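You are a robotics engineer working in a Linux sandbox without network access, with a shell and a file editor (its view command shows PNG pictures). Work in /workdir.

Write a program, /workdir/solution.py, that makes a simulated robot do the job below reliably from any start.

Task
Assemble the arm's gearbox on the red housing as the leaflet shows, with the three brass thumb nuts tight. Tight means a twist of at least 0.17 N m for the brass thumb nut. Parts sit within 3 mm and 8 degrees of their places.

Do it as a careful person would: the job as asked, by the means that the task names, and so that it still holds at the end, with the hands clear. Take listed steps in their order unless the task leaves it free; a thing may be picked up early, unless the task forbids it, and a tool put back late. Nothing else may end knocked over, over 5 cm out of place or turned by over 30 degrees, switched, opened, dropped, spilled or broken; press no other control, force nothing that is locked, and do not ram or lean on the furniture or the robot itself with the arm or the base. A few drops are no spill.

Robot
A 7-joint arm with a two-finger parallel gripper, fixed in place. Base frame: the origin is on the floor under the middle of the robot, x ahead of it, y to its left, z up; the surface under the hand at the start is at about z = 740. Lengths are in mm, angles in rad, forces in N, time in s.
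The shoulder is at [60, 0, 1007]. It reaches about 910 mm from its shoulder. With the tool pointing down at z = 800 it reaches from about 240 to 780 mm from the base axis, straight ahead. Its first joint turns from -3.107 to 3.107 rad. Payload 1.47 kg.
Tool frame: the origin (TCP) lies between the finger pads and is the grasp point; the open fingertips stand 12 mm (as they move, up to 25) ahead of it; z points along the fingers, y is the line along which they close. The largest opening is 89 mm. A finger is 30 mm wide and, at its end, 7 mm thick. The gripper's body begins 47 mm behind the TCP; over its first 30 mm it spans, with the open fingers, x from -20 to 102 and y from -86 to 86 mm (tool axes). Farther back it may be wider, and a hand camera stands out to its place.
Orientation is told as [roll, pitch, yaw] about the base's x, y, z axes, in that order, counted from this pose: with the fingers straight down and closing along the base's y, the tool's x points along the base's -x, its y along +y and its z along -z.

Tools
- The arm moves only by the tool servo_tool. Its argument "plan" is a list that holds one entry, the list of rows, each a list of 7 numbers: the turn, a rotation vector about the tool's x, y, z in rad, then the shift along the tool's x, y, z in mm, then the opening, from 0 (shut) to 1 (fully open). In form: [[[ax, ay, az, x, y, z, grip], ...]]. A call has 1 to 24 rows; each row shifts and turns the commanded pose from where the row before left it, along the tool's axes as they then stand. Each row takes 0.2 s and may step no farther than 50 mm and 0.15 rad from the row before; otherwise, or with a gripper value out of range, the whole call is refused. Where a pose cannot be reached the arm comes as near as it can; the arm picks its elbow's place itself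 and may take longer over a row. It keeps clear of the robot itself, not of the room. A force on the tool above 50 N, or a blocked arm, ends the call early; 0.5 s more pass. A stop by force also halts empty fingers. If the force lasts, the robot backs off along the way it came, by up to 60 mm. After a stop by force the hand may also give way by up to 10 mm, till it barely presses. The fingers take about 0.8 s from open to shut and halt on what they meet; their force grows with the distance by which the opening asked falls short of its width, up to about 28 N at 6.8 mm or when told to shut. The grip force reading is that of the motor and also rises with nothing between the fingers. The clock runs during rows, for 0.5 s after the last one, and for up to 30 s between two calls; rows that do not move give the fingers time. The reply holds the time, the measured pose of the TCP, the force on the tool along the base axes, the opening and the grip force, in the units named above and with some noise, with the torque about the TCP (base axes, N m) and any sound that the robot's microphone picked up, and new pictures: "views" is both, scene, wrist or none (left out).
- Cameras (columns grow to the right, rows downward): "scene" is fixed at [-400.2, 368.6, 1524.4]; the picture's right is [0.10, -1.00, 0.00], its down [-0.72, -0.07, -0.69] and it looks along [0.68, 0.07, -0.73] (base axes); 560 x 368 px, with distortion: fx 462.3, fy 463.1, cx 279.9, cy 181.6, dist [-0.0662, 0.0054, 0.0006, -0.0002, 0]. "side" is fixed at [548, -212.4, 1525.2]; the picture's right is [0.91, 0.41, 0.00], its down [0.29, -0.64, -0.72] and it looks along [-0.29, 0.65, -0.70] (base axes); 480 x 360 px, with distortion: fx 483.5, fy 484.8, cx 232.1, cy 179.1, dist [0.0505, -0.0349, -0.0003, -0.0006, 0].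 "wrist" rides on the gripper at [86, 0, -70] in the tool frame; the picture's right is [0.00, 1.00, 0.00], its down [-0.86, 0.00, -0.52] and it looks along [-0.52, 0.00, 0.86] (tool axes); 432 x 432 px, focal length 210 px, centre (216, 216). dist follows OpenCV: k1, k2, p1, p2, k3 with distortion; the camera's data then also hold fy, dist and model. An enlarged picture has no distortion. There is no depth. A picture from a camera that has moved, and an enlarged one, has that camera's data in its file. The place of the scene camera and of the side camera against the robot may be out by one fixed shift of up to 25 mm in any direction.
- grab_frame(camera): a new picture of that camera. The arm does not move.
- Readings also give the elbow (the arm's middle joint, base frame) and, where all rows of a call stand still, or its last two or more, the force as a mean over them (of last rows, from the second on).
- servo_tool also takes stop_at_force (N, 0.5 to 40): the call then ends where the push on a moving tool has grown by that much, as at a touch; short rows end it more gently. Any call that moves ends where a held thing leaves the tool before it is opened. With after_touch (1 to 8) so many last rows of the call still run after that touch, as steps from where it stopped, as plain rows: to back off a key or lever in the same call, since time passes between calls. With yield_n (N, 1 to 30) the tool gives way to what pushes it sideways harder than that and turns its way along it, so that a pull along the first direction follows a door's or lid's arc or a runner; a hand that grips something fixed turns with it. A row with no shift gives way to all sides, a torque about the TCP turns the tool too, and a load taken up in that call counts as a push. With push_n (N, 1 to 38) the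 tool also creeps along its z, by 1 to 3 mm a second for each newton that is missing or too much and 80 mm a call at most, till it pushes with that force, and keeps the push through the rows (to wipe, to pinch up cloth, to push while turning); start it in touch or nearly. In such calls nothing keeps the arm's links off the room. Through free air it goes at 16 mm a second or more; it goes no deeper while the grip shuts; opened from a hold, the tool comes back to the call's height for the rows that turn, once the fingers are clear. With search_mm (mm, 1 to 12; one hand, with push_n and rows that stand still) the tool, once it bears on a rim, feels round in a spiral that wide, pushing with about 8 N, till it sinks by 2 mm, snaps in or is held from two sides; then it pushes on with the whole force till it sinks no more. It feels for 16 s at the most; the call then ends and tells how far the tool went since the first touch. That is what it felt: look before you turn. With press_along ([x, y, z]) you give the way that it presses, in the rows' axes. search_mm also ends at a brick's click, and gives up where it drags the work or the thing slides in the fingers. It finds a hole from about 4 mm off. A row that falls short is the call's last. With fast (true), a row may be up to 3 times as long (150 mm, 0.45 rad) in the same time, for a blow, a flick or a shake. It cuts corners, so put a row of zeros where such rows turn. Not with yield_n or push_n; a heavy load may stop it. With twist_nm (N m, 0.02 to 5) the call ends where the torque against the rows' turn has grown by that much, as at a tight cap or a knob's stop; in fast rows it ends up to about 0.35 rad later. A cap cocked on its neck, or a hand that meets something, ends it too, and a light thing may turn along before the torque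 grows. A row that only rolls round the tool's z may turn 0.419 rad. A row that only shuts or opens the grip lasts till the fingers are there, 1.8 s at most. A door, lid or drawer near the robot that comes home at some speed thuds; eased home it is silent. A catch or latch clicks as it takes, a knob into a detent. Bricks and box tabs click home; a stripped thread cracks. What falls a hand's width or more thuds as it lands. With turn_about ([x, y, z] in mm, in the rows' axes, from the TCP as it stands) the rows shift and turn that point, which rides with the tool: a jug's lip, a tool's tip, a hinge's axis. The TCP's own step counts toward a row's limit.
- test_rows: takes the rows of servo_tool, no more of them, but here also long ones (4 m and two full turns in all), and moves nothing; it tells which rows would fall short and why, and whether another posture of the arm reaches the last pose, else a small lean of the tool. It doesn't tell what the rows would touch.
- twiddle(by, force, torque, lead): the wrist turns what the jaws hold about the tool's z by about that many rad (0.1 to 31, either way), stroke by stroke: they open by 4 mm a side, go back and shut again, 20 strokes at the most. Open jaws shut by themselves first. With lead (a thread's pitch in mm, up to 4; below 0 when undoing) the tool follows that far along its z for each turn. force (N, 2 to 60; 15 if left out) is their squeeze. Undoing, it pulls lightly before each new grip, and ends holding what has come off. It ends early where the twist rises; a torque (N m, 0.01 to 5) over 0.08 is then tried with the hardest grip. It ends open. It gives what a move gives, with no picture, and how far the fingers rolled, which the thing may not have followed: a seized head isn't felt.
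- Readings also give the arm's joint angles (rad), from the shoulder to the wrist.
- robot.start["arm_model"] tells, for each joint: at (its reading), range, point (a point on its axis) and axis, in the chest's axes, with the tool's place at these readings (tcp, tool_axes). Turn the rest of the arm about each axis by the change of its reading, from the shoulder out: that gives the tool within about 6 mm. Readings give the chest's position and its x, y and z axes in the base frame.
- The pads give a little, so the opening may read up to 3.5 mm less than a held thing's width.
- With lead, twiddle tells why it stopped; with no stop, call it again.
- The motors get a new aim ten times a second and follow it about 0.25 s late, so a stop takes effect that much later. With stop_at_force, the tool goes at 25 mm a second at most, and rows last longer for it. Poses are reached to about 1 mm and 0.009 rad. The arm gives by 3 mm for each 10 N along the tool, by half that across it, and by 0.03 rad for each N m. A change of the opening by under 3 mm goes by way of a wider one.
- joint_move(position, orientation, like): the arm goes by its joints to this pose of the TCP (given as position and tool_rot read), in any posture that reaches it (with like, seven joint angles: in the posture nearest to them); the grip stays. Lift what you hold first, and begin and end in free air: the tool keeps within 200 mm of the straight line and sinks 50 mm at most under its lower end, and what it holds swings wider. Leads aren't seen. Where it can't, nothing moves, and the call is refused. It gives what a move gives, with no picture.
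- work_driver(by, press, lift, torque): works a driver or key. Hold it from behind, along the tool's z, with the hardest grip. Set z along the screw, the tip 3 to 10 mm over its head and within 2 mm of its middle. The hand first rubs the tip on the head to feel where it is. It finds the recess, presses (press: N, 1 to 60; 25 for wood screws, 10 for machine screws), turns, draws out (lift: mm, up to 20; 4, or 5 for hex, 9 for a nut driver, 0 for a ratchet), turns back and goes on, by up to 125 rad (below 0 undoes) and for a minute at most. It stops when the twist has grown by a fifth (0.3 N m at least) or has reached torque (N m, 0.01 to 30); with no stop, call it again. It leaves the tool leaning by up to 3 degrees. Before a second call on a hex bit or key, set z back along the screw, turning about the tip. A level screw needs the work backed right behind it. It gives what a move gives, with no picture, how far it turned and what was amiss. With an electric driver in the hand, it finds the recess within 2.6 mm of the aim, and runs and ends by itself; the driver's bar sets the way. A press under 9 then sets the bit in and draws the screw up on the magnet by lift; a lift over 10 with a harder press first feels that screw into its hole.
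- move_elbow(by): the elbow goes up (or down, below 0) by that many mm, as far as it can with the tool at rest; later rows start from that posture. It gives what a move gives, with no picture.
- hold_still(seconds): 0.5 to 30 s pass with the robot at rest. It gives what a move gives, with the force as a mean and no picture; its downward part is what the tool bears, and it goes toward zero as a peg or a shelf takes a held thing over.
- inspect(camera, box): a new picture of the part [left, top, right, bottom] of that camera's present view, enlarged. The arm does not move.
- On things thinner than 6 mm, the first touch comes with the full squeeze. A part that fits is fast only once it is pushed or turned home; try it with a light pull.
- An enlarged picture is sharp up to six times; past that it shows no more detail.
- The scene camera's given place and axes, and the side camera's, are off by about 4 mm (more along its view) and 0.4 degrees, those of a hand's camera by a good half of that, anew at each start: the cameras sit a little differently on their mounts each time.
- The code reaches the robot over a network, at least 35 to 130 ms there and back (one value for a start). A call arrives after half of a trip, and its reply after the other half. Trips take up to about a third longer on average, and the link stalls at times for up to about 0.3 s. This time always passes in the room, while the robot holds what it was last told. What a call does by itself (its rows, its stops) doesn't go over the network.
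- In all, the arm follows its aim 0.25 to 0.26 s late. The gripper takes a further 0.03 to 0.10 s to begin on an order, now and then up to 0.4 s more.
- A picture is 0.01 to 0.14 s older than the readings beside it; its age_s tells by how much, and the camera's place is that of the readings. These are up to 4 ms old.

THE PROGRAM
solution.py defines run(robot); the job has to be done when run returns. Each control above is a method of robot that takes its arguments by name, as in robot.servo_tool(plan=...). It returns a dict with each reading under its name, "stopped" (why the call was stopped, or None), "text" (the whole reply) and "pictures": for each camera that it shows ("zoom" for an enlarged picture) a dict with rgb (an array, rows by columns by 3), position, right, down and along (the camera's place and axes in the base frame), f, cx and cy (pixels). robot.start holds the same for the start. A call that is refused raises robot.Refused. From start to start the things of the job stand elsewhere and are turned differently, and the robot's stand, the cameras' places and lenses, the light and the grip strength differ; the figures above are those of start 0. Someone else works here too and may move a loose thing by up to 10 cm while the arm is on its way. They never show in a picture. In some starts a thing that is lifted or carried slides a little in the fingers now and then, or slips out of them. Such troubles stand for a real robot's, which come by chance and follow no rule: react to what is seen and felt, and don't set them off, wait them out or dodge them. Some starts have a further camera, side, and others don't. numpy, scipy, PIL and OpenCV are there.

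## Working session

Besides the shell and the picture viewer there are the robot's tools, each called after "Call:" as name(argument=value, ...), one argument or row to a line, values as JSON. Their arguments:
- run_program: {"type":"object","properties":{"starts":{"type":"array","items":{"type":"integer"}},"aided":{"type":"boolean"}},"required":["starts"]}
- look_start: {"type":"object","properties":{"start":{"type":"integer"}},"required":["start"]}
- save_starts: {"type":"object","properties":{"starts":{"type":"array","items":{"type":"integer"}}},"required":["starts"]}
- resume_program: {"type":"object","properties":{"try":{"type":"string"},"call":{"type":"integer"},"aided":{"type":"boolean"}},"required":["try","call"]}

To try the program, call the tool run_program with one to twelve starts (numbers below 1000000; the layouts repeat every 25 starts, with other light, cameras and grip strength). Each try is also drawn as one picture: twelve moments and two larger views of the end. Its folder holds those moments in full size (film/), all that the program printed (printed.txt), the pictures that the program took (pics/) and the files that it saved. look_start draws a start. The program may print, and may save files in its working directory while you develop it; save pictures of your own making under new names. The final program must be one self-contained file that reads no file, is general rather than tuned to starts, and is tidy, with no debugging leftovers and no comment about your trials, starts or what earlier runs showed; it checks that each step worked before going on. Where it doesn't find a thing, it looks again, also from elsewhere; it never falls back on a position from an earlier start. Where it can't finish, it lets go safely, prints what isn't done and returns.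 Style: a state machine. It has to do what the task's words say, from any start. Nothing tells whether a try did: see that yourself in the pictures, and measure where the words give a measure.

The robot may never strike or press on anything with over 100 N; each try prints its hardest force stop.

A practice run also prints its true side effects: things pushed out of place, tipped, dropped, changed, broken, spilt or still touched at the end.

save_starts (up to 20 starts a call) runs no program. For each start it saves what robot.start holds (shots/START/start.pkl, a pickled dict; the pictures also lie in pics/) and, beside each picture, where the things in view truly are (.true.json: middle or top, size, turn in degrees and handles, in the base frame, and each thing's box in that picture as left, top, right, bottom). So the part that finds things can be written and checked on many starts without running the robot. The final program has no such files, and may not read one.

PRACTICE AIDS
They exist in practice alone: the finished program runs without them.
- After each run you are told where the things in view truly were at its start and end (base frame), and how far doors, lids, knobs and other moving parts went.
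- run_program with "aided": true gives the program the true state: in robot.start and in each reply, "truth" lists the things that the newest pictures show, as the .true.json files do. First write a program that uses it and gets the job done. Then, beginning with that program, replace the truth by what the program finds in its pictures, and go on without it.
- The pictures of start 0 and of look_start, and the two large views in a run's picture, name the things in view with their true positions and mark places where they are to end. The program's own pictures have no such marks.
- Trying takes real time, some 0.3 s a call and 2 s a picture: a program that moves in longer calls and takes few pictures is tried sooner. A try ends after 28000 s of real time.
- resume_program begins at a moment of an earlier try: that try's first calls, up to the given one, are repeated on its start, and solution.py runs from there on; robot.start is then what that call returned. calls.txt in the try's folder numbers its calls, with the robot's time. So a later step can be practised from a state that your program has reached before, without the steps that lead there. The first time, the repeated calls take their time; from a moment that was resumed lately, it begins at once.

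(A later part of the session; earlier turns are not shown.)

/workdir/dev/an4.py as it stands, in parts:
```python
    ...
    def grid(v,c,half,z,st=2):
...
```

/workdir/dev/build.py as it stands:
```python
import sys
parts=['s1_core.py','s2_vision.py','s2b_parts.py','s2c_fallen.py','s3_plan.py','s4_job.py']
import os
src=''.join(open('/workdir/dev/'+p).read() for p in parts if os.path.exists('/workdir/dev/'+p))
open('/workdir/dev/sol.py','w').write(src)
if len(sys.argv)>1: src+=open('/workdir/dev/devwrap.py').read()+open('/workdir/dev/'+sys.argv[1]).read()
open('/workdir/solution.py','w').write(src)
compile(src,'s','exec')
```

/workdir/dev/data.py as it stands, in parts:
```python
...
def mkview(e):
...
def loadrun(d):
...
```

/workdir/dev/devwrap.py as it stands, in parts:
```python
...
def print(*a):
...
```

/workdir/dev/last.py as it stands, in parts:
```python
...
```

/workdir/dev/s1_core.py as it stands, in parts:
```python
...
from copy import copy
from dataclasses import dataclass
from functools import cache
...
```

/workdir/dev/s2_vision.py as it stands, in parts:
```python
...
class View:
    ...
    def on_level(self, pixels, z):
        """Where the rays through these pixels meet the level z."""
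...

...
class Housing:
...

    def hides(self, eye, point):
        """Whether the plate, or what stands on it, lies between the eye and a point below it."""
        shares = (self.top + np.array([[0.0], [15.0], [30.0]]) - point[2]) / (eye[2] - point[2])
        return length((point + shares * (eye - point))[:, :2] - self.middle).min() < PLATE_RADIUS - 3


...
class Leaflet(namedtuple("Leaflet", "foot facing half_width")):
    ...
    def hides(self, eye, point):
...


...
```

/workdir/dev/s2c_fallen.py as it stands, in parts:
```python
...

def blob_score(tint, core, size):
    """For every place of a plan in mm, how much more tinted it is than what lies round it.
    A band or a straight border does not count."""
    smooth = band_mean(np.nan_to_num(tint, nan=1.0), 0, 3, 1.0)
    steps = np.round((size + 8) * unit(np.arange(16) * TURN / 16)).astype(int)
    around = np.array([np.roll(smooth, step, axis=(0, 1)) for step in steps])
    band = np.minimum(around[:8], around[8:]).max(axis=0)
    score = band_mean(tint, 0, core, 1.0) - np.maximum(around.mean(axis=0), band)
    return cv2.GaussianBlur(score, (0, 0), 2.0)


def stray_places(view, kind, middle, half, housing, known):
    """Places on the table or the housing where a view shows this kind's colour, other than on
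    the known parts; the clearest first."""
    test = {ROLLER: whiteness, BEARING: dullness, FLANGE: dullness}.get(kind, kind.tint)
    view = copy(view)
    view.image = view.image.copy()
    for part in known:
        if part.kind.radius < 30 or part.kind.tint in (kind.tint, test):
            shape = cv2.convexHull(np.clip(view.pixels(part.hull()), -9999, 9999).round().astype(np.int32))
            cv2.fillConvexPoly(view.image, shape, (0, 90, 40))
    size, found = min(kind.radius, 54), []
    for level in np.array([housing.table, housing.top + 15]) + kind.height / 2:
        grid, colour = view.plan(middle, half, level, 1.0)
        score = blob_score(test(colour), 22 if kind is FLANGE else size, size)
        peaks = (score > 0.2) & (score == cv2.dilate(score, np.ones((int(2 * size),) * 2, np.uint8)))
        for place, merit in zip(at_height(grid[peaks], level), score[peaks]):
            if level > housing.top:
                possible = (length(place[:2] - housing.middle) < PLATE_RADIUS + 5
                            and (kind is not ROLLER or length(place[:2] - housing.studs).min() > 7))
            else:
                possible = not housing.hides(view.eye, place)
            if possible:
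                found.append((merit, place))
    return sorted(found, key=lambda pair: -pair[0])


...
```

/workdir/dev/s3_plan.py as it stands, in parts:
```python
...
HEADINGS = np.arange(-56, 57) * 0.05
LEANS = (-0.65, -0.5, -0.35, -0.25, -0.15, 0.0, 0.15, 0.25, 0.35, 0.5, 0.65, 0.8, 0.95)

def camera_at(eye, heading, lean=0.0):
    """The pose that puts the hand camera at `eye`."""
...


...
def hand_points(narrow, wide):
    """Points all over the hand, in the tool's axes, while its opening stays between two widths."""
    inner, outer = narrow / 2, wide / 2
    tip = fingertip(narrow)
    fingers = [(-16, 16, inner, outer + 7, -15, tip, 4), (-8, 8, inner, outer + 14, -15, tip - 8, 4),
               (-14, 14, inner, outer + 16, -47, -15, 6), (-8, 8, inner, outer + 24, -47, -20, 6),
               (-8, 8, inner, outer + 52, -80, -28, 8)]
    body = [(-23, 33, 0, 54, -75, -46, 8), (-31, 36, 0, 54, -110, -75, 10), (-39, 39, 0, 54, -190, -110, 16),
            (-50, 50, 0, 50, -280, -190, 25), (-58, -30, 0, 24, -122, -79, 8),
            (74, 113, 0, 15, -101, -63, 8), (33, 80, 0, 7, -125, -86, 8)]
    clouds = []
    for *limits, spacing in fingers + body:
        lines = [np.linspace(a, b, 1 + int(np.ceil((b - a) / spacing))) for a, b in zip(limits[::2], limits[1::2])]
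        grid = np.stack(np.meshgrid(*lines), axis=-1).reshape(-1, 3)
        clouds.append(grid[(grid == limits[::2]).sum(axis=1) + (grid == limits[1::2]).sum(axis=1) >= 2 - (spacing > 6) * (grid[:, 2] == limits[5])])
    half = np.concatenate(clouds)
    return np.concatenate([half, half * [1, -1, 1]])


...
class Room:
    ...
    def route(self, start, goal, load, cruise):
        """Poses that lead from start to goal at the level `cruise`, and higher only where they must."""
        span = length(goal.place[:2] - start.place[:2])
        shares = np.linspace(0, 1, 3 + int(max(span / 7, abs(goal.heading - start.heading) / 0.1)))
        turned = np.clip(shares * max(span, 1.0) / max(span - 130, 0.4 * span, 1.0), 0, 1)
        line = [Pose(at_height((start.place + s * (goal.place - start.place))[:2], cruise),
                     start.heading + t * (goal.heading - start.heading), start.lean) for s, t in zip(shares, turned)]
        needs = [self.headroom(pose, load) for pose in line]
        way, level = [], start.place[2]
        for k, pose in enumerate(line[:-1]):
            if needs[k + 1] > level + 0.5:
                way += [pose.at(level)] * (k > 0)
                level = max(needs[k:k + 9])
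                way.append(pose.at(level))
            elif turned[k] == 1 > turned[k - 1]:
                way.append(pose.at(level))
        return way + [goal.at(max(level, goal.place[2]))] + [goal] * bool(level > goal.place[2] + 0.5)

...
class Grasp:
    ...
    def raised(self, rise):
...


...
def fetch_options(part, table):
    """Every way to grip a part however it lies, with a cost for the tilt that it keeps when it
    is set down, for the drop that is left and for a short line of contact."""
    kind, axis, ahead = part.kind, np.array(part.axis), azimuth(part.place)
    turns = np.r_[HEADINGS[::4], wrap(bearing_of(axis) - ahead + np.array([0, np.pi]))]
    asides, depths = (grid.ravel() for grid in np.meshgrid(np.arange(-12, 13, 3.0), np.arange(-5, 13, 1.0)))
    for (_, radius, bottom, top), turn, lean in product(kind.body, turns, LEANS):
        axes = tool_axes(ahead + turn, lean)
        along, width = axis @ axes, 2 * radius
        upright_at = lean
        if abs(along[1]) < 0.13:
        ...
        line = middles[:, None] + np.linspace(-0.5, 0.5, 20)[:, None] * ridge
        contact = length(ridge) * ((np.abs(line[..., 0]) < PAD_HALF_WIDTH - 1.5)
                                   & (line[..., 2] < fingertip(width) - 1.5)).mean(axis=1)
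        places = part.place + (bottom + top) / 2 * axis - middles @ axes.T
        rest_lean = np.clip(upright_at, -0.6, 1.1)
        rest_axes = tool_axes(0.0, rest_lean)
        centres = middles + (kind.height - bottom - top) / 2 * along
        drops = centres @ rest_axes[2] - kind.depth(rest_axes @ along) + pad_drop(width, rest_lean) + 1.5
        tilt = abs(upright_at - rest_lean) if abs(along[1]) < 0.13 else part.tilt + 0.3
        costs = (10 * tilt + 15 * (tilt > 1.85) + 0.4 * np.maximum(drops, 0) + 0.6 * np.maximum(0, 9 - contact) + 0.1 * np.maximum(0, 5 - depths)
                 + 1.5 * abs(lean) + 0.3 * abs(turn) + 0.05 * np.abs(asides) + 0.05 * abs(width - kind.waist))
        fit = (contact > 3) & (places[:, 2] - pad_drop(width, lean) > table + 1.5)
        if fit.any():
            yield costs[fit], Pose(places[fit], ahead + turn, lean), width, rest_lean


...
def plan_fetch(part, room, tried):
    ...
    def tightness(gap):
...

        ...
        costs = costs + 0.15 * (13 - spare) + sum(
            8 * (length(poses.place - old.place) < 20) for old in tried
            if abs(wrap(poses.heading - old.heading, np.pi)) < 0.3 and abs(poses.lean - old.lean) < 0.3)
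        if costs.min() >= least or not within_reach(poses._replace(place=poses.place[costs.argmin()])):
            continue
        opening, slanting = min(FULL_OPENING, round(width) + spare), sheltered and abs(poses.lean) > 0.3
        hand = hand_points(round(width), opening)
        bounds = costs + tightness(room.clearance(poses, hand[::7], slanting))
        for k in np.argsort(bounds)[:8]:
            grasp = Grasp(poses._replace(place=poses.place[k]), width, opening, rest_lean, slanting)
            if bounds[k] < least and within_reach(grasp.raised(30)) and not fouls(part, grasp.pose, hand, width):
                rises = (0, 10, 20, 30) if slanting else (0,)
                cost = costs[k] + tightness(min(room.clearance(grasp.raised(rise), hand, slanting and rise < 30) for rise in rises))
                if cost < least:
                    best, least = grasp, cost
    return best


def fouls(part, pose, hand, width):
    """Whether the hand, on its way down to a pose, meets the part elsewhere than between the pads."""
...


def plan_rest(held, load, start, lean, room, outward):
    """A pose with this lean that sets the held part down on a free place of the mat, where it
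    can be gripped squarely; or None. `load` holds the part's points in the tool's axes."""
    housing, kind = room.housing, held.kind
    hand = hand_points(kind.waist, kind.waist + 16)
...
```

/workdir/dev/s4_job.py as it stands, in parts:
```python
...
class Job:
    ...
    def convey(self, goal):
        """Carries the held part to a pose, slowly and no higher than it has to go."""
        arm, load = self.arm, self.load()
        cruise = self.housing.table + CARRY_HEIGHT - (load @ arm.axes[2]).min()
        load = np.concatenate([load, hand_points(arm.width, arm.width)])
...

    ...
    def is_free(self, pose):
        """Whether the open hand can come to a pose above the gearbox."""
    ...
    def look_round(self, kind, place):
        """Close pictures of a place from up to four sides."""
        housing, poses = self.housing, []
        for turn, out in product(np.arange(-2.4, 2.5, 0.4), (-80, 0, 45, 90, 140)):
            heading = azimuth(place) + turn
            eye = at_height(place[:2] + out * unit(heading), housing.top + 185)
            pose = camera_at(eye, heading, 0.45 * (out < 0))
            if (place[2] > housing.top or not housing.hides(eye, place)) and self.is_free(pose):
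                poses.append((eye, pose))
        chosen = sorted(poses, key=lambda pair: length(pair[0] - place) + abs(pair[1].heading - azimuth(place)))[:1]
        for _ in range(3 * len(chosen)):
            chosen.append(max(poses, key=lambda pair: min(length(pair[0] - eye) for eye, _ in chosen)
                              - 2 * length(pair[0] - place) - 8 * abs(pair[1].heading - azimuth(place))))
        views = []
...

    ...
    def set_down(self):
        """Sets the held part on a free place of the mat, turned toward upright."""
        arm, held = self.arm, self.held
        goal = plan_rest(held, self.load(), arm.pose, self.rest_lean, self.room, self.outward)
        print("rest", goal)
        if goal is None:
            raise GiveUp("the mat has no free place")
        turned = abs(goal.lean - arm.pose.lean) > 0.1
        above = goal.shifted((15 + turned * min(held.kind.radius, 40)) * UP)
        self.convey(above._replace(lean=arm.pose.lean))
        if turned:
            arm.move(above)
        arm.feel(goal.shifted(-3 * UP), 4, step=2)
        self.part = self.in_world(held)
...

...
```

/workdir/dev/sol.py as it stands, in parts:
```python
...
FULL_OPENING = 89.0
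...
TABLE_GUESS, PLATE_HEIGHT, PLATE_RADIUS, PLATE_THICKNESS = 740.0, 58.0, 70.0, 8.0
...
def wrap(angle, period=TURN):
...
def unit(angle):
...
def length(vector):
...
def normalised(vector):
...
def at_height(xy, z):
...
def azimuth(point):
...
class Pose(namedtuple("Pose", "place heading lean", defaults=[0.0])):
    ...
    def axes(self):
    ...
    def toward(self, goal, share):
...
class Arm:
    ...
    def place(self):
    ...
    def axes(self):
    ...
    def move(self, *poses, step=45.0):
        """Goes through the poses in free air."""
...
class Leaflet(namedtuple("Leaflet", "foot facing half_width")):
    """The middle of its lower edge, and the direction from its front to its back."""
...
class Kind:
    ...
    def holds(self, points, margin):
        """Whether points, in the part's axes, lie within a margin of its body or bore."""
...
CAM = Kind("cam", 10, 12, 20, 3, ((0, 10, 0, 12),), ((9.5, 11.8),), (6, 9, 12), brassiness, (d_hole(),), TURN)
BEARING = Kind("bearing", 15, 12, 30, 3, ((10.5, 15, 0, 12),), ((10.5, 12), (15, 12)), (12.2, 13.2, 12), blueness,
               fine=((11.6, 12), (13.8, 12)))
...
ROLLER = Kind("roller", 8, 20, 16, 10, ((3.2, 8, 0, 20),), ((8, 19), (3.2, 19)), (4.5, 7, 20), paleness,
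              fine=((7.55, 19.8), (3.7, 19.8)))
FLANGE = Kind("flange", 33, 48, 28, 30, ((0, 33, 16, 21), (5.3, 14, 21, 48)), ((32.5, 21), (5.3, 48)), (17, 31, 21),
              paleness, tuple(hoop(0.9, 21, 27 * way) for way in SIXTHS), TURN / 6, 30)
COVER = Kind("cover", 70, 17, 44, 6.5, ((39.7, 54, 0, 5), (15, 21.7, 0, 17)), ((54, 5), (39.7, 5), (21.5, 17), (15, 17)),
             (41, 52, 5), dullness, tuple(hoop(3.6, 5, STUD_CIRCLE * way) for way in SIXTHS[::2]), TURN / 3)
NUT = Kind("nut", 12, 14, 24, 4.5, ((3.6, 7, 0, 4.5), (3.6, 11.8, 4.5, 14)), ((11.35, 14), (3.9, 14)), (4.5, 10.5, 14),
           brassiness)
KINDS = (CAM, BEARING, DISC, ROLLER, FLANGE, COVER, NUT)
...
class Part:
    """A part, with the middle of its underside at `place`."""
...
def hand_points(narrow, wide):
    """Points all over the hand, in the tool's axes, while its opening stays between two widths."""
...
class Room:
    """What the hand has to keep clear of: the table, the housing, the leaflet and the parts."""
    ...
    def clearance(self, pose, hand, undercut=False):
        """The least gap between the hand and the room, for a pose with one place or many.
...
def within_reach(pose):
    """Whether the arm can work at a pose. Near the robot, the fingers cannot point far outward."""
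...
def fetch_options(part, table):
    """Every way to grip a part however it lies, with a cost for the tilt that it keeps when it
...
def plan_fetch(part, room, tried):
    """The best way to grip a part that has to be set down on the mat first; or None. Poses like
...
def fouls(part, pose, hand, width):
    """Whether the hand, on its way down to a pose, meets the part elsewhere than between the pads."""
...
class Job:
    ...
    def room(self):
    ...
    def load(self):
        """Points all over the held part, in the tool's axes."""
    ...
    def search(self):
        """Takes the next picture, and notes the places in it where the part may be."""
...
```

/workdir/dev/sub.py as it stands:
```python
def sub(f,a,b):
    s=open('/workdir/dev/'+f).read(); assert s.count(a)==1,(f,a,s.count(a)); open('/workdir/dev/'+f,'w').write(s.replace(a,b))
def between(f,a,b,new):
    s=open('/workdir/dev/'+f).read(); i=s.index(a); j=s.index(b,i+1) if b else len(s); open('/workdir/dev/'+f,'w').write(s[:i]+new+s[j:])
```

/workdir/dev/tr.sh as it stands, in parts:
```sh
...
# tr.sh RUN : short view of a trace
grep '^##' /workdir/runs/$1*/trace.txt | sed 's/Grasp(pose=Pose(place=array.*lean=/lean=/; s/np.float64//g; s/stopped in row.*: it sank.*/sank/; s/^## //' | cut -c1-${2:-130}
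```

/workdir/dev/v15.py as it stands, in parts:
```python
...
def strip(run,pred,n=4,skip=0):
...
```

View /tmp/a.png

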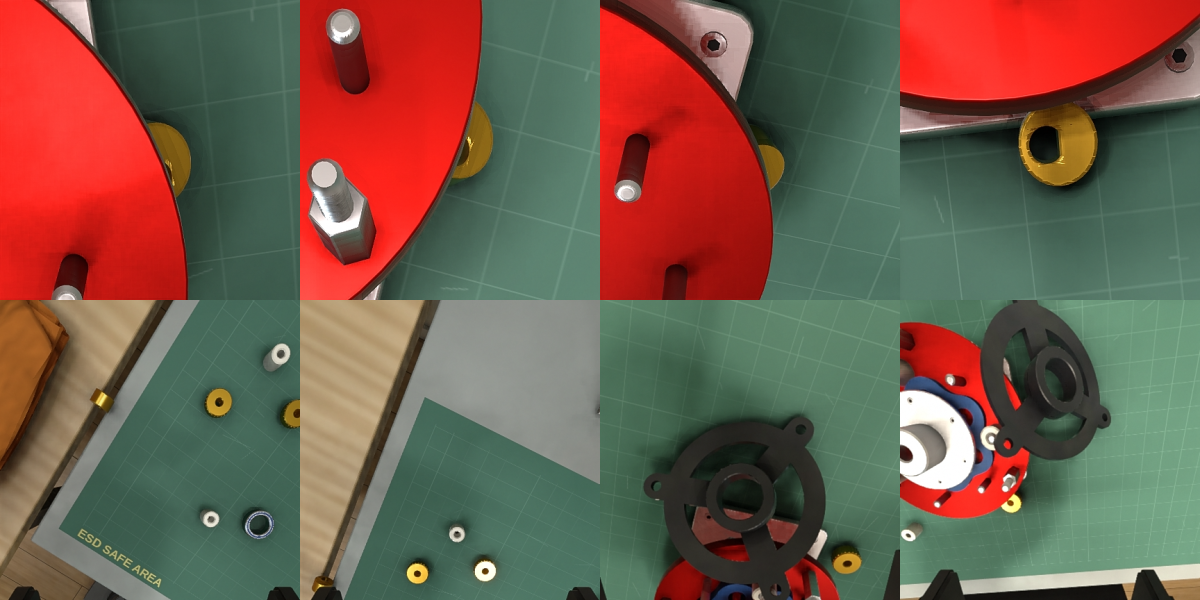

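```bash
cd /workdir/dev; cat > slips.py <<'E'
import glob,re,pickle,numpy as np,sys
for d in sorted(glob.glob('/workdir/runs/%s*'%(sys.argv[1] if len(sys.argv)>1 else '01[1-9]'))):
    try: L=open(d+'/trace.txt').read().split('\n'); x=pickle.load(open(d+'/log.pkl','rb'))['extra']
    except: continue
    tag=''
    for i,l in enumerate(L):
        if l.startswith('===='): tag=l[5:]
        if 'left the tool' in l and 'w0' in l or 'slipped out' in l and 'left the tool' not in L[i-1]:
            l=l if ' p[' in l else L[i-1]
            p=np.array(re.search(r' p\[(.*?)\]',l).group(1).split(','),float)
            print(d[-11:],tag,'z%.0f d%.0f'%(p[2]-740,np.hypot(*(p[:2]-x['middle']))),'|',next((m[3:100] for m in L[i+1:i+60] if m.startswith('## examine')),'')[30:])
E
python3 slips.py; cat > t10.py <<'E'
from data import *
log,x,h,T=loadrun('/workdir/runs/019_start86'); K={k.name:k for k in KINDS}
parts=[Part(K[n],p,t) for n,p,t in x['loose']+x['fitted'] if n!='cover']; room=Room(h,Leaflet(*x['leaflet']),parts)
ax=normalised(np.array([.3,-.62,.72])); p=Part(COVER,np.array([456.12,-42.76,783.85])-8.5*ax,0,1.5,tuple(ax))
print(h.middle,plan_fetch(p,room,[]))
for costs,poses,width,rl in sorted(fetch_options(p,h.table),key=lambda o:o[0].min())[:8]:
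    k=costs.argmin(); pose=poses._replace(place=poses.place[k]); hand=hand_points(round(width),round(width)+7)
    print(round(costs[k],1),pose,width,within_reach(pose),room.clearance(pose,hand).round(1),fouls(p,pose,hand,width))
E
OMP_NUM_THREADS=1 python3 t10.py
```

```text
011_start33 grip cover z56 d267 | 
011_start33 carry cover z56 d147 | 
011_start34 carry nut z136 d50 | 
011_start35 grip cam z52 d221 | 
011_start35 look_for_lost cam z52 d221 | 
012_start53 carry cam z53 d136 |  [184.29 634.38 746.21] [-0.01 -0.    1.  ] 1.6
012_start54 carry nut z56 d130 |  [151.89 582.59 746.44] [ 0.03  0.01 -1.  ] 2.5
012_start56 carry cam z115 d3 |  [478.04 219.08 804.73] [-0.02  0.02  1.  ] 1.67
012_start57 carry roller z119 d78 |  [295.92 375.22 748.04] [-0.25 -0.97  0.01] 1.81
012_start57 carry roller z60 d123 |  [184.21 550.19 747.42] [-0.93 -0.37  0.03] 1.71
016_start61 carry roller z87 d112 |  [520.82 126.29 748.69] [0.01 0.01 1.  ] 1.87
017_start77 carry bearing z130 d108 |  [192.21 524.17 744.99] [-0. -0.  1.] 1.84
017_start77 carry flange z82 d185 |  [343.36 250.97 763.52] [-0.01 -0.01  1.  ] 1.87
017_start79 grip cam z53 d128 |  [150.37 445.38 746.12] [-0. -0.  1.] 1.65
017_start79 begin_search cam z53 d128 |  [150.37 445.38 746.12] [-0. -0.  1.] 1.65
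017_start80 carry roller z88 d109 |  [550.22 464.67 748.77] [0.02 0.01 1.  ] 1.93
017_start80 carry roller z117 d83 |  [524.55 449.21 748.13] [0.04 1.   0.05] 1.71
017_start80 set_down nut z74 d131 |  [477.06 331.64 746.82] [-0.02 -0.   -1.  ] 2.63
017_start80 carry nut z55 d170 |  [229.38 565.33 746.43] [-0.03 -0.    1.  ] 1.87
[428.    50.22] None
0.5 Pose(place=array([456.12, -42.76, 803.6 ]), heading=np.float64(-1.294923873679165), lean=0.0) 43.4 True 13.5 True
0.6 Pose(place=array([456.88, -45.46, 802.39]), heading=np.float64(-1.294923873679165), lean=-0.15) 43.4 True 12.9 True
0.8 Pose(place=array([456.16, -42.92, 802.83]), heading=np.float64(-1.294923873679165), lean=0.15) 43.4 True 12.8 True
0.8 Pose(place=array([457.38, -47.22, 802.01]), heading=np.float64(-1.294923873679165), lean=-0.25) 43.4 True 12.8 True
0.8 Pose(place=array([460.24, -50.76, 802.6 ]), heading=np.float64(-1.0949238736791649), lean=0.0) 43.4 True 15.0 True
0.9 Pose(place=array([457.87, -48.94, 801.46]), heading=np.float64(-1.294923873679165), lean=-0.35) 43.4 True 12.8 True
0.9 Pose(place=array([455.65, -41.09, 802.76]), heading=np.float64(-1.294923873679165), lean=0.25) 43.4 True 10.6 True
0.9 Pose(place=array([461.35, -53.56, 802.6 ]), heading=np.float64(-1.120135000714263), lean=0.0) 43.4 True 15.0 True
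```

```bash
cd /workdir/runs; for r in 019_start84 019_start104; do grep -B7 "met something" $r/trace.txt | grep "^## grasp\|stop_at_force" | sed -E 's/np.float64//g; s/Grasp\(pose=Pose\(place=array//; s/^[0-9]+ [0-9.]+ servo//; s/j3=.*j7=[-0-9.]+//; s/, rest_lean.*//; s/([0-9]\.[0-9]{2})[0-9]+/\1/g; s/\{.*\}//; s/r\[[^]]*\]//' | cut -c1-130 | paste - - ; done; cd ../dev; python3 - <<'E'
from v15 import *
a=strip('019_start84',lambda e,h:e['tag']=='examine roller',3,8)
b=strip('019_start104',lambda e,h:e['tag']=='examine cam',1,9)
cv2.imwrite('/tmp/a.png',np.hstack([a,b]))
log,x,h,T=loadrun('/workdir/runs/019_start84'); print(h,h.pins,h.studs)
E
```

```text
## grasp ([376.05, 535.42, 825.25]), heading=(0.84), lean=0.0), width=30, opening=43	 10  p[376.6, 535.3, 843.3]  F[0.3, -0.6, 1.5] T[-0.01, 0.02, -0.02] w43.0/0.0  stopped in row 7: the force on the tool changed by
## grasp ([350.58, 454.98, 828.29]), heading=(-1.78), lean=-0.35), width=16, opening=29	 11  p[351.3, 455.0, 845.6]  F[-1.0, -1.4, 2.4] T[-0.06, 0.0, -0.05] w28.7/0.1  stopped in row 8: the force on the tool changed by
## grasp ([349.51, 450.35, 827.25]), heading=(-1.78), lean=-0.65), width=16, opening=29	 11  p[349.9, 449.7, 845.4]  F[-1.0, -1.5, 1.3] T[-0.04, 0.02, -0.04] w29.1/0.1  stopped in row 8: the force on the tool changed b
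## grasp ([349.51, 453.91, 827.98]), heading=(1.29), lean=0.65), width=16, opening=29	 11  p[349.6, 453.9, 847.7]  F[-0.9, -2.1, 1.7] T[-0.06, 0.02, -0.03] w29.2/0.1  stopped in row 8: the force on the tool changed b
## grasp ([352.11, 463.85, 830.28]), heading=(1.31), lean=0.35), width=16, opening=29	 11  p[352.0, 464.1, 848.5]  F[0.1, 0.0, 2.2] T[0.03, -0.05, -0.02] w28.8/0.0  stopped in row 8: the force on the tool changed by 
## grasp ([350.64, 455.16, 828.15]), heading=(-1.78), lean=-0.35), width=16, opening=29	 11  p[351.2, 454.2, 845.4]  F[-0.3, 0.0, 1.2] T[-0.01, 0.01, -0.02] w29.3/0.1  stopped in row 9: the force on the tool changed by
## grasp ([349.5 , 452.61, 829.15]), heading=(-1.80), lean=-0.65), width=16, opening=29	 11  p[349.8, 451.6, 846.7]  F[-1.1, -4.5, 1.6] T[-0.07, -0.02, -0.07] w29.2/0.1  stopped in row 9: the force on the tool changed 
## grasp ([294.63, 474.24, 826.65]), heading=(0.12), lean=-0.15), width=20, opening=33	 12  p[295.5, 475.0, 836.9]  F[0.6, 0.3, 0.8] T[-0.02, 0.01, 0.01] w32.8/0.1  stopped in row 11: the force on the tool changed by 
## grasp ([288.76, 473.64, 828.49]), heading=(0.12), lean=0.15), width=20, opening=33	 12  p[288.0, 473.3, 835.4]  F[-0.1, -0.1, 0.7] T[-0.01, 0.0, -0.03] w33.2/0.1  stopped in row 12: the force on the tool changed b
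Housing(middle=array([408.66, 479.47]), top=np.float64(797.7039561975741), angle=np.float64(5.497428831361591)) [[441.18 446.93]
 [454.38 484.6 ]
 [433.15 518.41]
 [393.49 522.89]
 [365.25 494.68]
 [369.71 455.01]
 [403.5  433.76]] [[451.81 522.59]
 [349.75 495.28]
 [424.43 420.54]]
```

View /tmp/a.png

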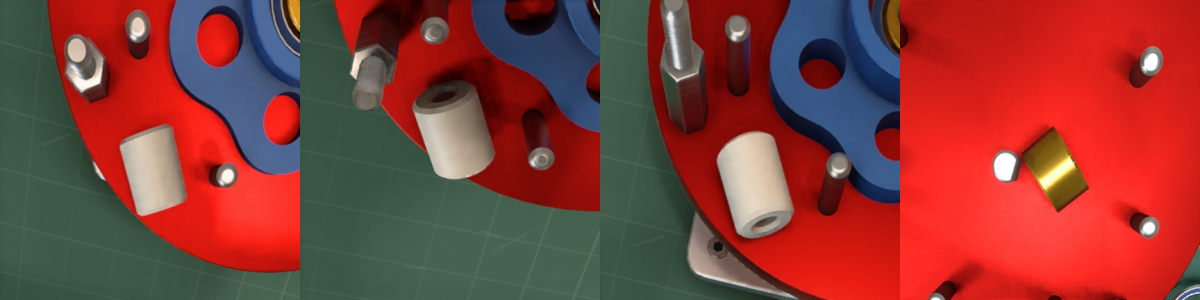

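```bash
cd /workdir/dev; cat > e7.py <<'E'
from sub import *
P='s3_plan.py'; J='s4_job.py'; F='s2c_fallen.py'
sub(P,"""        clouds.append(grid[(grid == limits[::2]).sum(axis=1) + (grid == limits[1::2]).sum(axis=1) >= 2 - (spacing > 6) * (grid[:, 2] == limits[5])])
""","""        on_edge = ((grid == limits[::2]) | (grid == limits[1::2])).sum(axis=1) >= 2
        clouds.append(grid[on_edge | (grid[:, 2] == limits[-1])])
""")
sub(P,'LEANS = (-0.65,','LEANS = (-0.8, -0.65,')
sub(P,"""        opening, slanting = min(FULL_OPENING, round(width) + spare), sheltered and abs(poses.lean) > 0.3
""","""        opening = min(FULL_OPENING, round(width) + spare)
        slanting = abs(poses.lean) > 0.3 and (sheltered or part.tilt > 0.3 and part.kind.radius > 30)
""")
sub(P,"not fouls(part, grasp.pose, hand, width):","not fouls(part, grasp, hand):")
between(P,'def fouls(','\n\ndef plan_rest','''def fouls(part, grasp, hand):
    """Whether the hand, on its way to a grasp, meets the part elsewhere than between the pads."""
    if part.kind.reversible:
        return False
    outside = np.abs(hand[:, 1]) > grasp.width / 2 + 2.5
    points = hand @ grasp.pose.axes.T
    way = np.concatenate([grasp.raised(rise).place + points[outside] for rise in (-1, 6, 12, 20, 30)])
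    return (part.kind.holds((way - part.place) @ part.axes, 1.0).any()
            or part.kind.holds((grasp.pose.place + points - part.place) @ part.axes, -1.0).any())
''')
sub(P,"""                     start.heading + t * (goal.heading - start.heading), start.lean) for s, t in zip(shares, turned)]""",
"""                     *start.toward(goal, t)[1:]) for s, t in zip(shares, turned)]""")
sub(P,'''def plan_rest(held, load, start, lean, room, outward):
    """A pose with this lean that sets the held part down on a free place of the mat, where it
    can be gripped squarely; or None. `load` holds the part's points in the tool's axes."""''','''def plan_rest(held, load, start, lean, room, outward):
    """A pose with this lean that sets the held part down on a free place of the mat, where it
    can be gripped squarely; or None. `load` holds the part's points in the tool's axes, and
    the hand arrives with the lean of `start`."""''')
sub(J,"""        arm, held = self.arm, self.held
        goal = plan_rest(held, self.load(), arm.pose, self.rest_lean, self.room, self.outward)
""","""        arm, held = self.arm, self.held
        turned = abs(self.rest_lean - arm.pose.lean) > 0.1
        start = arm.pose._replace(lean=np.median([0.0, arm.pose.lean, self.rest_lean]))
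        start = start if within_reach(start) else arm.pose
        goal = plan_rest(held, self.load(), start, self.rest_lean, self.room, self.outward)
""")
sub(J,"""        turned = abs(goal.lean - arm.pose.lean) > 0.1
""","")
sub(J,"""        self.convey(above._replace(lean=arm.pose.lean))
        if turned:
            arm.move(above)
""","""        self.convey(above._replace(lean=start.lean))
        if start.lean != above.lean:
            arm.move(above)
""")
sub(J,"""CARRY_HEIGHT - (load @ arm.axes[2]).min()""","""CARRY_HEIGHT - min((load @ pose.axes[2]).min() for pose in (arm.pose, goal))""")
# views under the plate
sub('s2_vision.py','''    def hides(self, eye, point):
        """Whether the plate, or what stands on it, lies between the eye and a point below it."""
        shares = (self.top + np.array([[0.0], [15.0], [30.0]]) - point[2]) / (eye[2] - point[2])
        return length((point + shares * (eye - point))[:, :2] - self.middle).min() < PLATE_RADIUS - 3
''','''    def hides(self, eye, point, margin=-3.0):
        """Whether the plate, or what stands on it, lies between the eye and a point below it."""
        levels = self.top + np.array([[-PLATE_THICKNESS], [15.0], [30.0]])
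        shares = (levels - point[2]) / (eye[2] - point[2])
        return length((point + shares * (eye - point))[:, :2] - self.middle).min() < PLATE_RADIUS + margin
''')
between(J,'''        housing, poses = self.housing, []
''','''        chosen = sorted''','''        housing, poses = self.housing, []
        for turn, out in product(np.arange(-2.8, 2.9, 0.4), (-80, 0, 45, 90, 140, 190)):
            heading = azimuth(place) + turn
            eye = at_height(place[:2] + out * unit(heading), housing.top + 185)
            pose = camera_at(eye, heading, 0.45 * (out < 0))
            if self.is_free(pose):
                poses.append((eye, pose))
        for margin in (-3, 3, min(kind.radius, 14)) * bool(place[2] < housing.top):
            clear = [(eye, pose) for eye, pose in poses if not housing.hides(eye, place, margin)]
            poses = clear if len(clear) > 2 or margin < 0 else poses
''')
sub(F,'''def blob_score''','''def yellowness(colour):
    r, g, b = np.moveaxis(colour, -1, 0)
    return np.clip(8 * (g - b) / (r + 20) - 2.2, 0, 1) * (r > g)


def blob_score''')
sub(F,'''    test = {ROLLER: whiteness, BEARING: dullness, FLANGE: dullness}.get(kind, kind.tint)
''','''    tests = {CAM: (brassiness, yellowness), NUT: (brassiness, yellowness), ROLLER: (whiteness,),
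             BEARING: (dullness,), FLANGE: (dullness,)}.get(kind, (kind.tint,))
''')
sub(F,'in (kind.tint, test)','in (kind.tint, *tests)')
sub(F,'''blob_score(test(colour), 22 if kind is FLANGE else size, size)''','''np.max([blob_score(test(colour), 22 if kind is FLANGE else size, size) for test in tests], axis=0)''')
E
python3 e7.py; python3 build.py; sed -i 's/fouls(p,pose,hand,width)/0/; s/^for costs,poses.*/for costs,poses,width,rl in []:/' t10.py; cat >> t10.py <<'E'
import time
log,x,h,T=loadrun('/workdir/runs/019_start84'); room=Room(h,Leaflet(*x['leaflet']),[Part(K[n],p,t) for n,p,t in x['fitted'][:4]])
import re
l=[l for l in open('/workdir/runs/019_start84/trace.txt') if l.startswith('## examine') and ' 80' in l.split(']')[1]]
for s in l[3:5]:
    a=[np.array(q.split(),float) for q in re.findall(r'\[(.*?)\]',s)]; p=Part(ROLLER,a[1]-10*a[2],0,1,tuple(a[2])); t=time.time(); g=plan_fetch(p,room,[]); print(a[1],g,room.clearance(g.pose,hand_points(round(g.width),g.opening)),time.time()-t)
log,x,h,T=loadrun('/workdir/runs/019_start101')
for e in log:
    if e['tag']=='search cam' and e['reply'].get('pictures'):
        v=mkview(e); mid=v.on_level(np.array(v.image.shape[1::-1])/2.,h.table); S=[(round(float(m),2),p) for m,p in stray_places(v,CAM,mid,170,h,[]) if length(p-[511,366,748])<20]
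        if S: print(S)
log,x,h,T=loadrun('/workdir/runs/019_start100'); room=Room(h,Leaflet(*x['leaflet']),[Part(K[n],p,t) for n,p,t in x['loose']])
t=[t for k,t in T.items() if k[0]=='cam'][-1]; print(t)
ax=normalised(at_height(np.sin(.55)*unit(-.75),np.cos(.55))); print(plan_fetch(Part(CAM,np.array([319,442,749])-6*ax,0,1,tuple(ax)),room,[]))
E
OMP_NUM_THREADS=1 python3 t10.py | sed -E 's/np.float64//g; s/([0-9]\.[0-9]{2})[0-9]+/\1/g'; OMP_NUM_THREADS=1 python3 smoke.py
```

```text
[428.    50.22] None
[353.   466.11 805.83] Grasp(pose=Pose(place=array([351.08, 453.88, 830.4 ]), heading=(1.41), lean=0.8), width=16, opening=29, rest_lean=(-0.6), slanting=False) -0.78 4.78
[352.98 466.32 805.75] Grasp(pose=Pose(place=array([352.95, 466.2 , 830.49]), heading=(-1.78), lean=-0.25), width=16, opening=29, rest_lean=(1.1), slanting=False) -0.96 5.04
[(0.69, array([511.44, 366.98, 745.4 ]))]
{'name': 'brass cam', 'centre': [319.0, 442.0, 749.0], 'size': [20.0, 20.0, 12.0], 'yaw': 44.0, 'tilt': 22, 'foot_top_z': [740.0, 759.0]}
Grasp(pose=Pose(place=array([331.72, 431.4 , 769.27]), heading=(2.44), lean=0.8), width=20, opening=33, rest_lean=(0.25), slanting=np.True_)
survey choose locate grip carry check_hold insert release check_height check_turn choose locate grip carry -> check_hold
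begin_search search examine search examine -> search
search weigh_doubts take_up grip set_down begin_search -> search
recover put_down begin_search -> search
take_up take_hold_of_nut tighten release check_height! recover -> begin_search
park -> None
make_room GiveUp the hand cannot get at the nut
```

```bash
cd /workdir/dev; python3 - <<'E'
from sub import *
sub('s3_plan.py','''        costs = (10 * tilt + 15 * (tilt > 1.85) + 0.4 * np.maximum(drops, 0) + 0.6 * np.maximum(0, 9 - contact) + 0.1 * np.maximum(0, 5 - depths)
                 + 1.5 * abs(lean)''','''        costs = (10 * tilt + 15 * (tilt > 1.9) + 0.4 * np.maximum(drops, 0)
                 + 0.6 * np.maximum(0, 9 - contact) + 0.1 * np.maximum(0, 5 - depths)
                 + 1.5 * abs(lean)''')
sub('s3_plan.py','''            8 * (length(poses.place - old.place) < 20) for old in tried
            if abs(wrap(poses.heading - old.heading, np.pi)) < 0.3 and abs(poses.lean - old.lean) < 0.3)''','''            (8 if abs(poses.lean - old.lean) < 0.3 else 4) * (length(poses.place - old.place) < 25)
            for old in tried if abs(wrap(poses.heading - old.heading, np.pi)) < 0.3)''')
E
python3 build.py; cat > t11.py <<'E'
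from data import *
log,x,h,T=loadrun('/workdir/runs/019_start86'); K={k.name:k for k in KINDS}
parts=[Part(K[n],p,t) for n,p,t in x['loose']+x['fitted'] if n!='cover']; room=Room(h,Leaflet(*x['leaflet']),parts)
ax=normalised(np.array([.3,-.62,.72])); p=Part(COVER,np.array([456.12,-42.76,783.85])-8.5*ax,0,1.5,tuple(ax))
for costs,poses,width,rl in sorted(fetch_options(p,h.table),key=lambda o:o[0].min()):
    if abs(poses.lean)<.6 or abs(poses.axes[:,2]@ax)<.97: continue
    hand=hand_points(round(width),round(width)+7); G=[Grasp(poses._replace(place=q),width,0,0,True) for q in poses.place[np.argsort(costs)]]
    F=np.array([fouls(p,g,hand) for g in G]); C=np.array([room.clearance(g.pose,hand,True) for g in G])
    print(round(costs.min(),1),round(poses.heading-azimuth(p.place),2),poses.lean,within_reach(G[0].pose),len(G),(~F).sum(),np.flatnonzero(~F)[:3],C[~F].max(initial=-99).round(1))
E
OMP_NUM_THREADS=1 python3 t11.py
```

```text
1.3 -1.0 -0.65 True 153 30 [108 113 115] 15.0
1.3 -1.03 -0.65 True 153 36 [86 90 99] 15.0
1.4 -1.2 -0.65 True 153 3 [148 150 152] 15.0
1.5 -1.0 -0.8 True 153 39 [106 111 113] 15.0
1.5 -1.03 -0.8 True 153 45 [87 91 92] 15.0
1.6 -1.2 -0.8 True 153 8 [144 145 146] 15.0
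1.6 2.0 0.65 True 153 12 [133 137 139] 15.0
1.6 2.12 0.65 True 153 36 [87 91 98] 15.0
1.7 2.2 0.65 True 153 18 [129 132 133] 15.0
1.8 2.0 0.8 True 153 21 [130 131 134] 15.0
1.9 2.12 0.8 True 153 45 [87 91 92] 15.0
1.9 2.2 0.8 True 153 28 [125 126 127] 15.0
2.1 2.0 0.95 True 153 4 [142 148 150] 15.0
2.1 2.2 0.95 True 153 8 [134 138 140] 15.0
2.2 2.12 0.95 True 153 21 [ 89 105 112] 15.0
```

```bash
cd /workdir/dev; python3 - <<'E'
from sub import *
P='s3_plan.py'
between(P,'def fouls(','\n\ndef plan_rest','''def fouls(part, grasp, hand):
    """Whether the hand, on its way to a grasp with one place or many, meets the part elsewhere
    than between the pads."""
    def meets(rise, points, margin):
        points = grasp.raised(rise).place[..., None, :] + points @ grasp.pose.axes.T
        return part.kind.holds((points - part.place) @ part.axes, margin).any(axis=-1)

    if part.kind.reversible:
        return False
    outer = hand[np.abs(hand[:, 1]) > grasp.width / 2 + 2.5]
    return np.any([meets(0, hand, -1.0)] + [meets(rise, outer, 1.0) for rise in (-1, 6, 12, 20, 30)], axis=0)
''')
between(P,'        bounds = costs + tightness','                if cost < least','''        grasps = Grasp(poses, width, opening, rest_lean, slanting)
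        bounds = costs + tightness(room.clearance(poses, hand[::7], slanting))
        bounds = np.where(fouls(part, grasps, hand[::7]), np.inf, bounds)
        for k in np.argsort(bounds)[:8]:
            grasp = replace(grasps, pose=poses._replace(place=poses.place[k]))
            if bounds[k] < least and within_reach(grasp.raised(30)) and not fouls(part, grasp, hand):
                gaps = [room.clearance(grasp.raised(rise), hand, slanting and rise < 30)
                        for rise in ((0, 10, 20, 30) if slanting else (0,))]
                cost = costs[k] + tightness(min(gaps))
''')
sub('s1_core.py','import dataclass','import dataclass, replace')
E
python3 build.py; time OMP_NUM_THREADS=1 python3 t10.py | sed -E 's/np.float64//g; s/([0-9]\.[0-9]{2})[0-9]+/\1/g'; cat t8.py | head -40
```

```text
[428.    50.22] Grasp(pose=Pose(place=array([463.54, -58.09, 800.39]), heading=(-1.12), lean=-0.8), width=43.4, opening=56, rest_lean=(-0.03), slanting=True)
[353.   466.11 805.83] Grasp(pose=Pose(place=array([342.32, 460.64, 825.83]), heading=(3.61), lean=0.0), width=(25.62), opening=33, rest_lean=(0.0), slanting=False) 1.72 41.04
[352.98 466.32 805.75] Grasp(pose=Pose(place=array([342.3 , 460.85, 825.75]), heading=(3.61), lean=0.0), width=(25.62), opening=33, rest_lean=(0.0), slanting=False) 1.55 40.80
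[(0.69, array([511.44, 366.98, 745.4 ]))]
{'name': 'brass cam', 'centre': [319.0, 442.0, 749.0], 'size': [20.0, 20.0, 12.0], 'yaw': 44.0, 'tilt': 22, 'foot_top_z': [740.0, 759.0]}
Grasp(pose=Pose(place=array([331.72, 431.4 , 769.27]), heading=(2.44), lean=0.8), width=20, opening=33, rest_lean=(0.25), slanting=np.True_)
from t3 import *
def state(run):
    log,x,h,T=loadrun('/workdir/runs/'+run)
    leaf=Leaflet(*x['leaflet']); P=[Part(K[n],p,t) for n,p,t in x['fitted']+x['loose']]
    return log,x,h,leaf,P
for run in ('016_start58','016_start59'):
    log,x,h,leaf,P=state(run); l=[l for l in open('/workdir/runs/'+run+'/trace.txt') if l.startswith('## examine')][-1]
    c,a=[np.array(s.split(']')[0].split(),float) for s in l.split('[')[2:4]]; a=normalised(a); p=Part(ROLLER,c-10*a,0,1,a)
    room=Room(h,leaf,[q for q in P if length(q.place-p.place)>3]); M=[]
    for _ in range(2):
        t=time.time(); g=plan_fetch(p,room,M)
        if g: M.append(g.pose); print(run,g.pose.heading.round(2),g.pose.lean,round(g.width,1),g.opening,g.rest_lean,g.slanting,((c-g.pose.place)@g.pose.axes).round(1),room.clearance(g.pose,hand_points(round(g.width),g.opening),True).round(1),round(time.time()-t))
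        else: print(None,time.time()-t)
real	1m40.486s
user	1m34.916s
sys	0m1.322s
```

```bash
cd /workdir/dev; python3 - <<'E'
from sub import *
P='s3_plan.py'
sub(P,'''        tilt = abs(upright_at - rest_lean) if abs(along[1]) < 0.13 else part.tilt + 0.3
        costs = (10 * tilt + 15 * (tilt > 1.9) + 0.4 * np.maximum(drops, 0)
''','''        tilt = abs(upright_at - rest_lean) if abs(along[1]) < 0.13 else part.tilt + 0.3
        askew = abs(along[1]) * length(along[[0, 2]])
        costs = (10 * tilt + 15 * (tilt > 1.9) + 10 * askew + 0.4 * np.maximum(drops, 0)
''')
sub(P,'''    is set down, for the drop that is left and for a short line of contact."""''','''    is set down, for a grip askew, for the drop that is left and for a short line of contact."""''')
E
python3 build.py; sed -i 's/l\[3:5\]/l[3:4]/' t10.py; OMP_NUM_THREADS=1 python3 t10.py | sed -E 's/np.float64//g; s/([0-9]\.[0-9]{2})[0-9]+/\1/g' | sed -n 2p;  OMP_NUM_THREADS=1 python3 smoke.py | tail -3; (OMP_NUM_THREADS=1 python3 ev.py > /tmp/ev.txt 2>&1 &) ; cat dbase.py > d2.py; echo 'def run(robot): _drive(robot)' >> d2.py; python3 build.py d2.py
```

```text
[353.   466.11 805.83] Grasp(pose=Pose(place=array([342.32, 460.64, 825.83]), heading=(3.61), lean=0.0), width=(25.62), opening=33, rest_lean=(0.0), slanting=False) 1.72 32.78
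take_up take_hold_of_nut tighten release check_height! recover -> begin_search
park -> None
make_room GiveUp the hand cannot get at the nut
```

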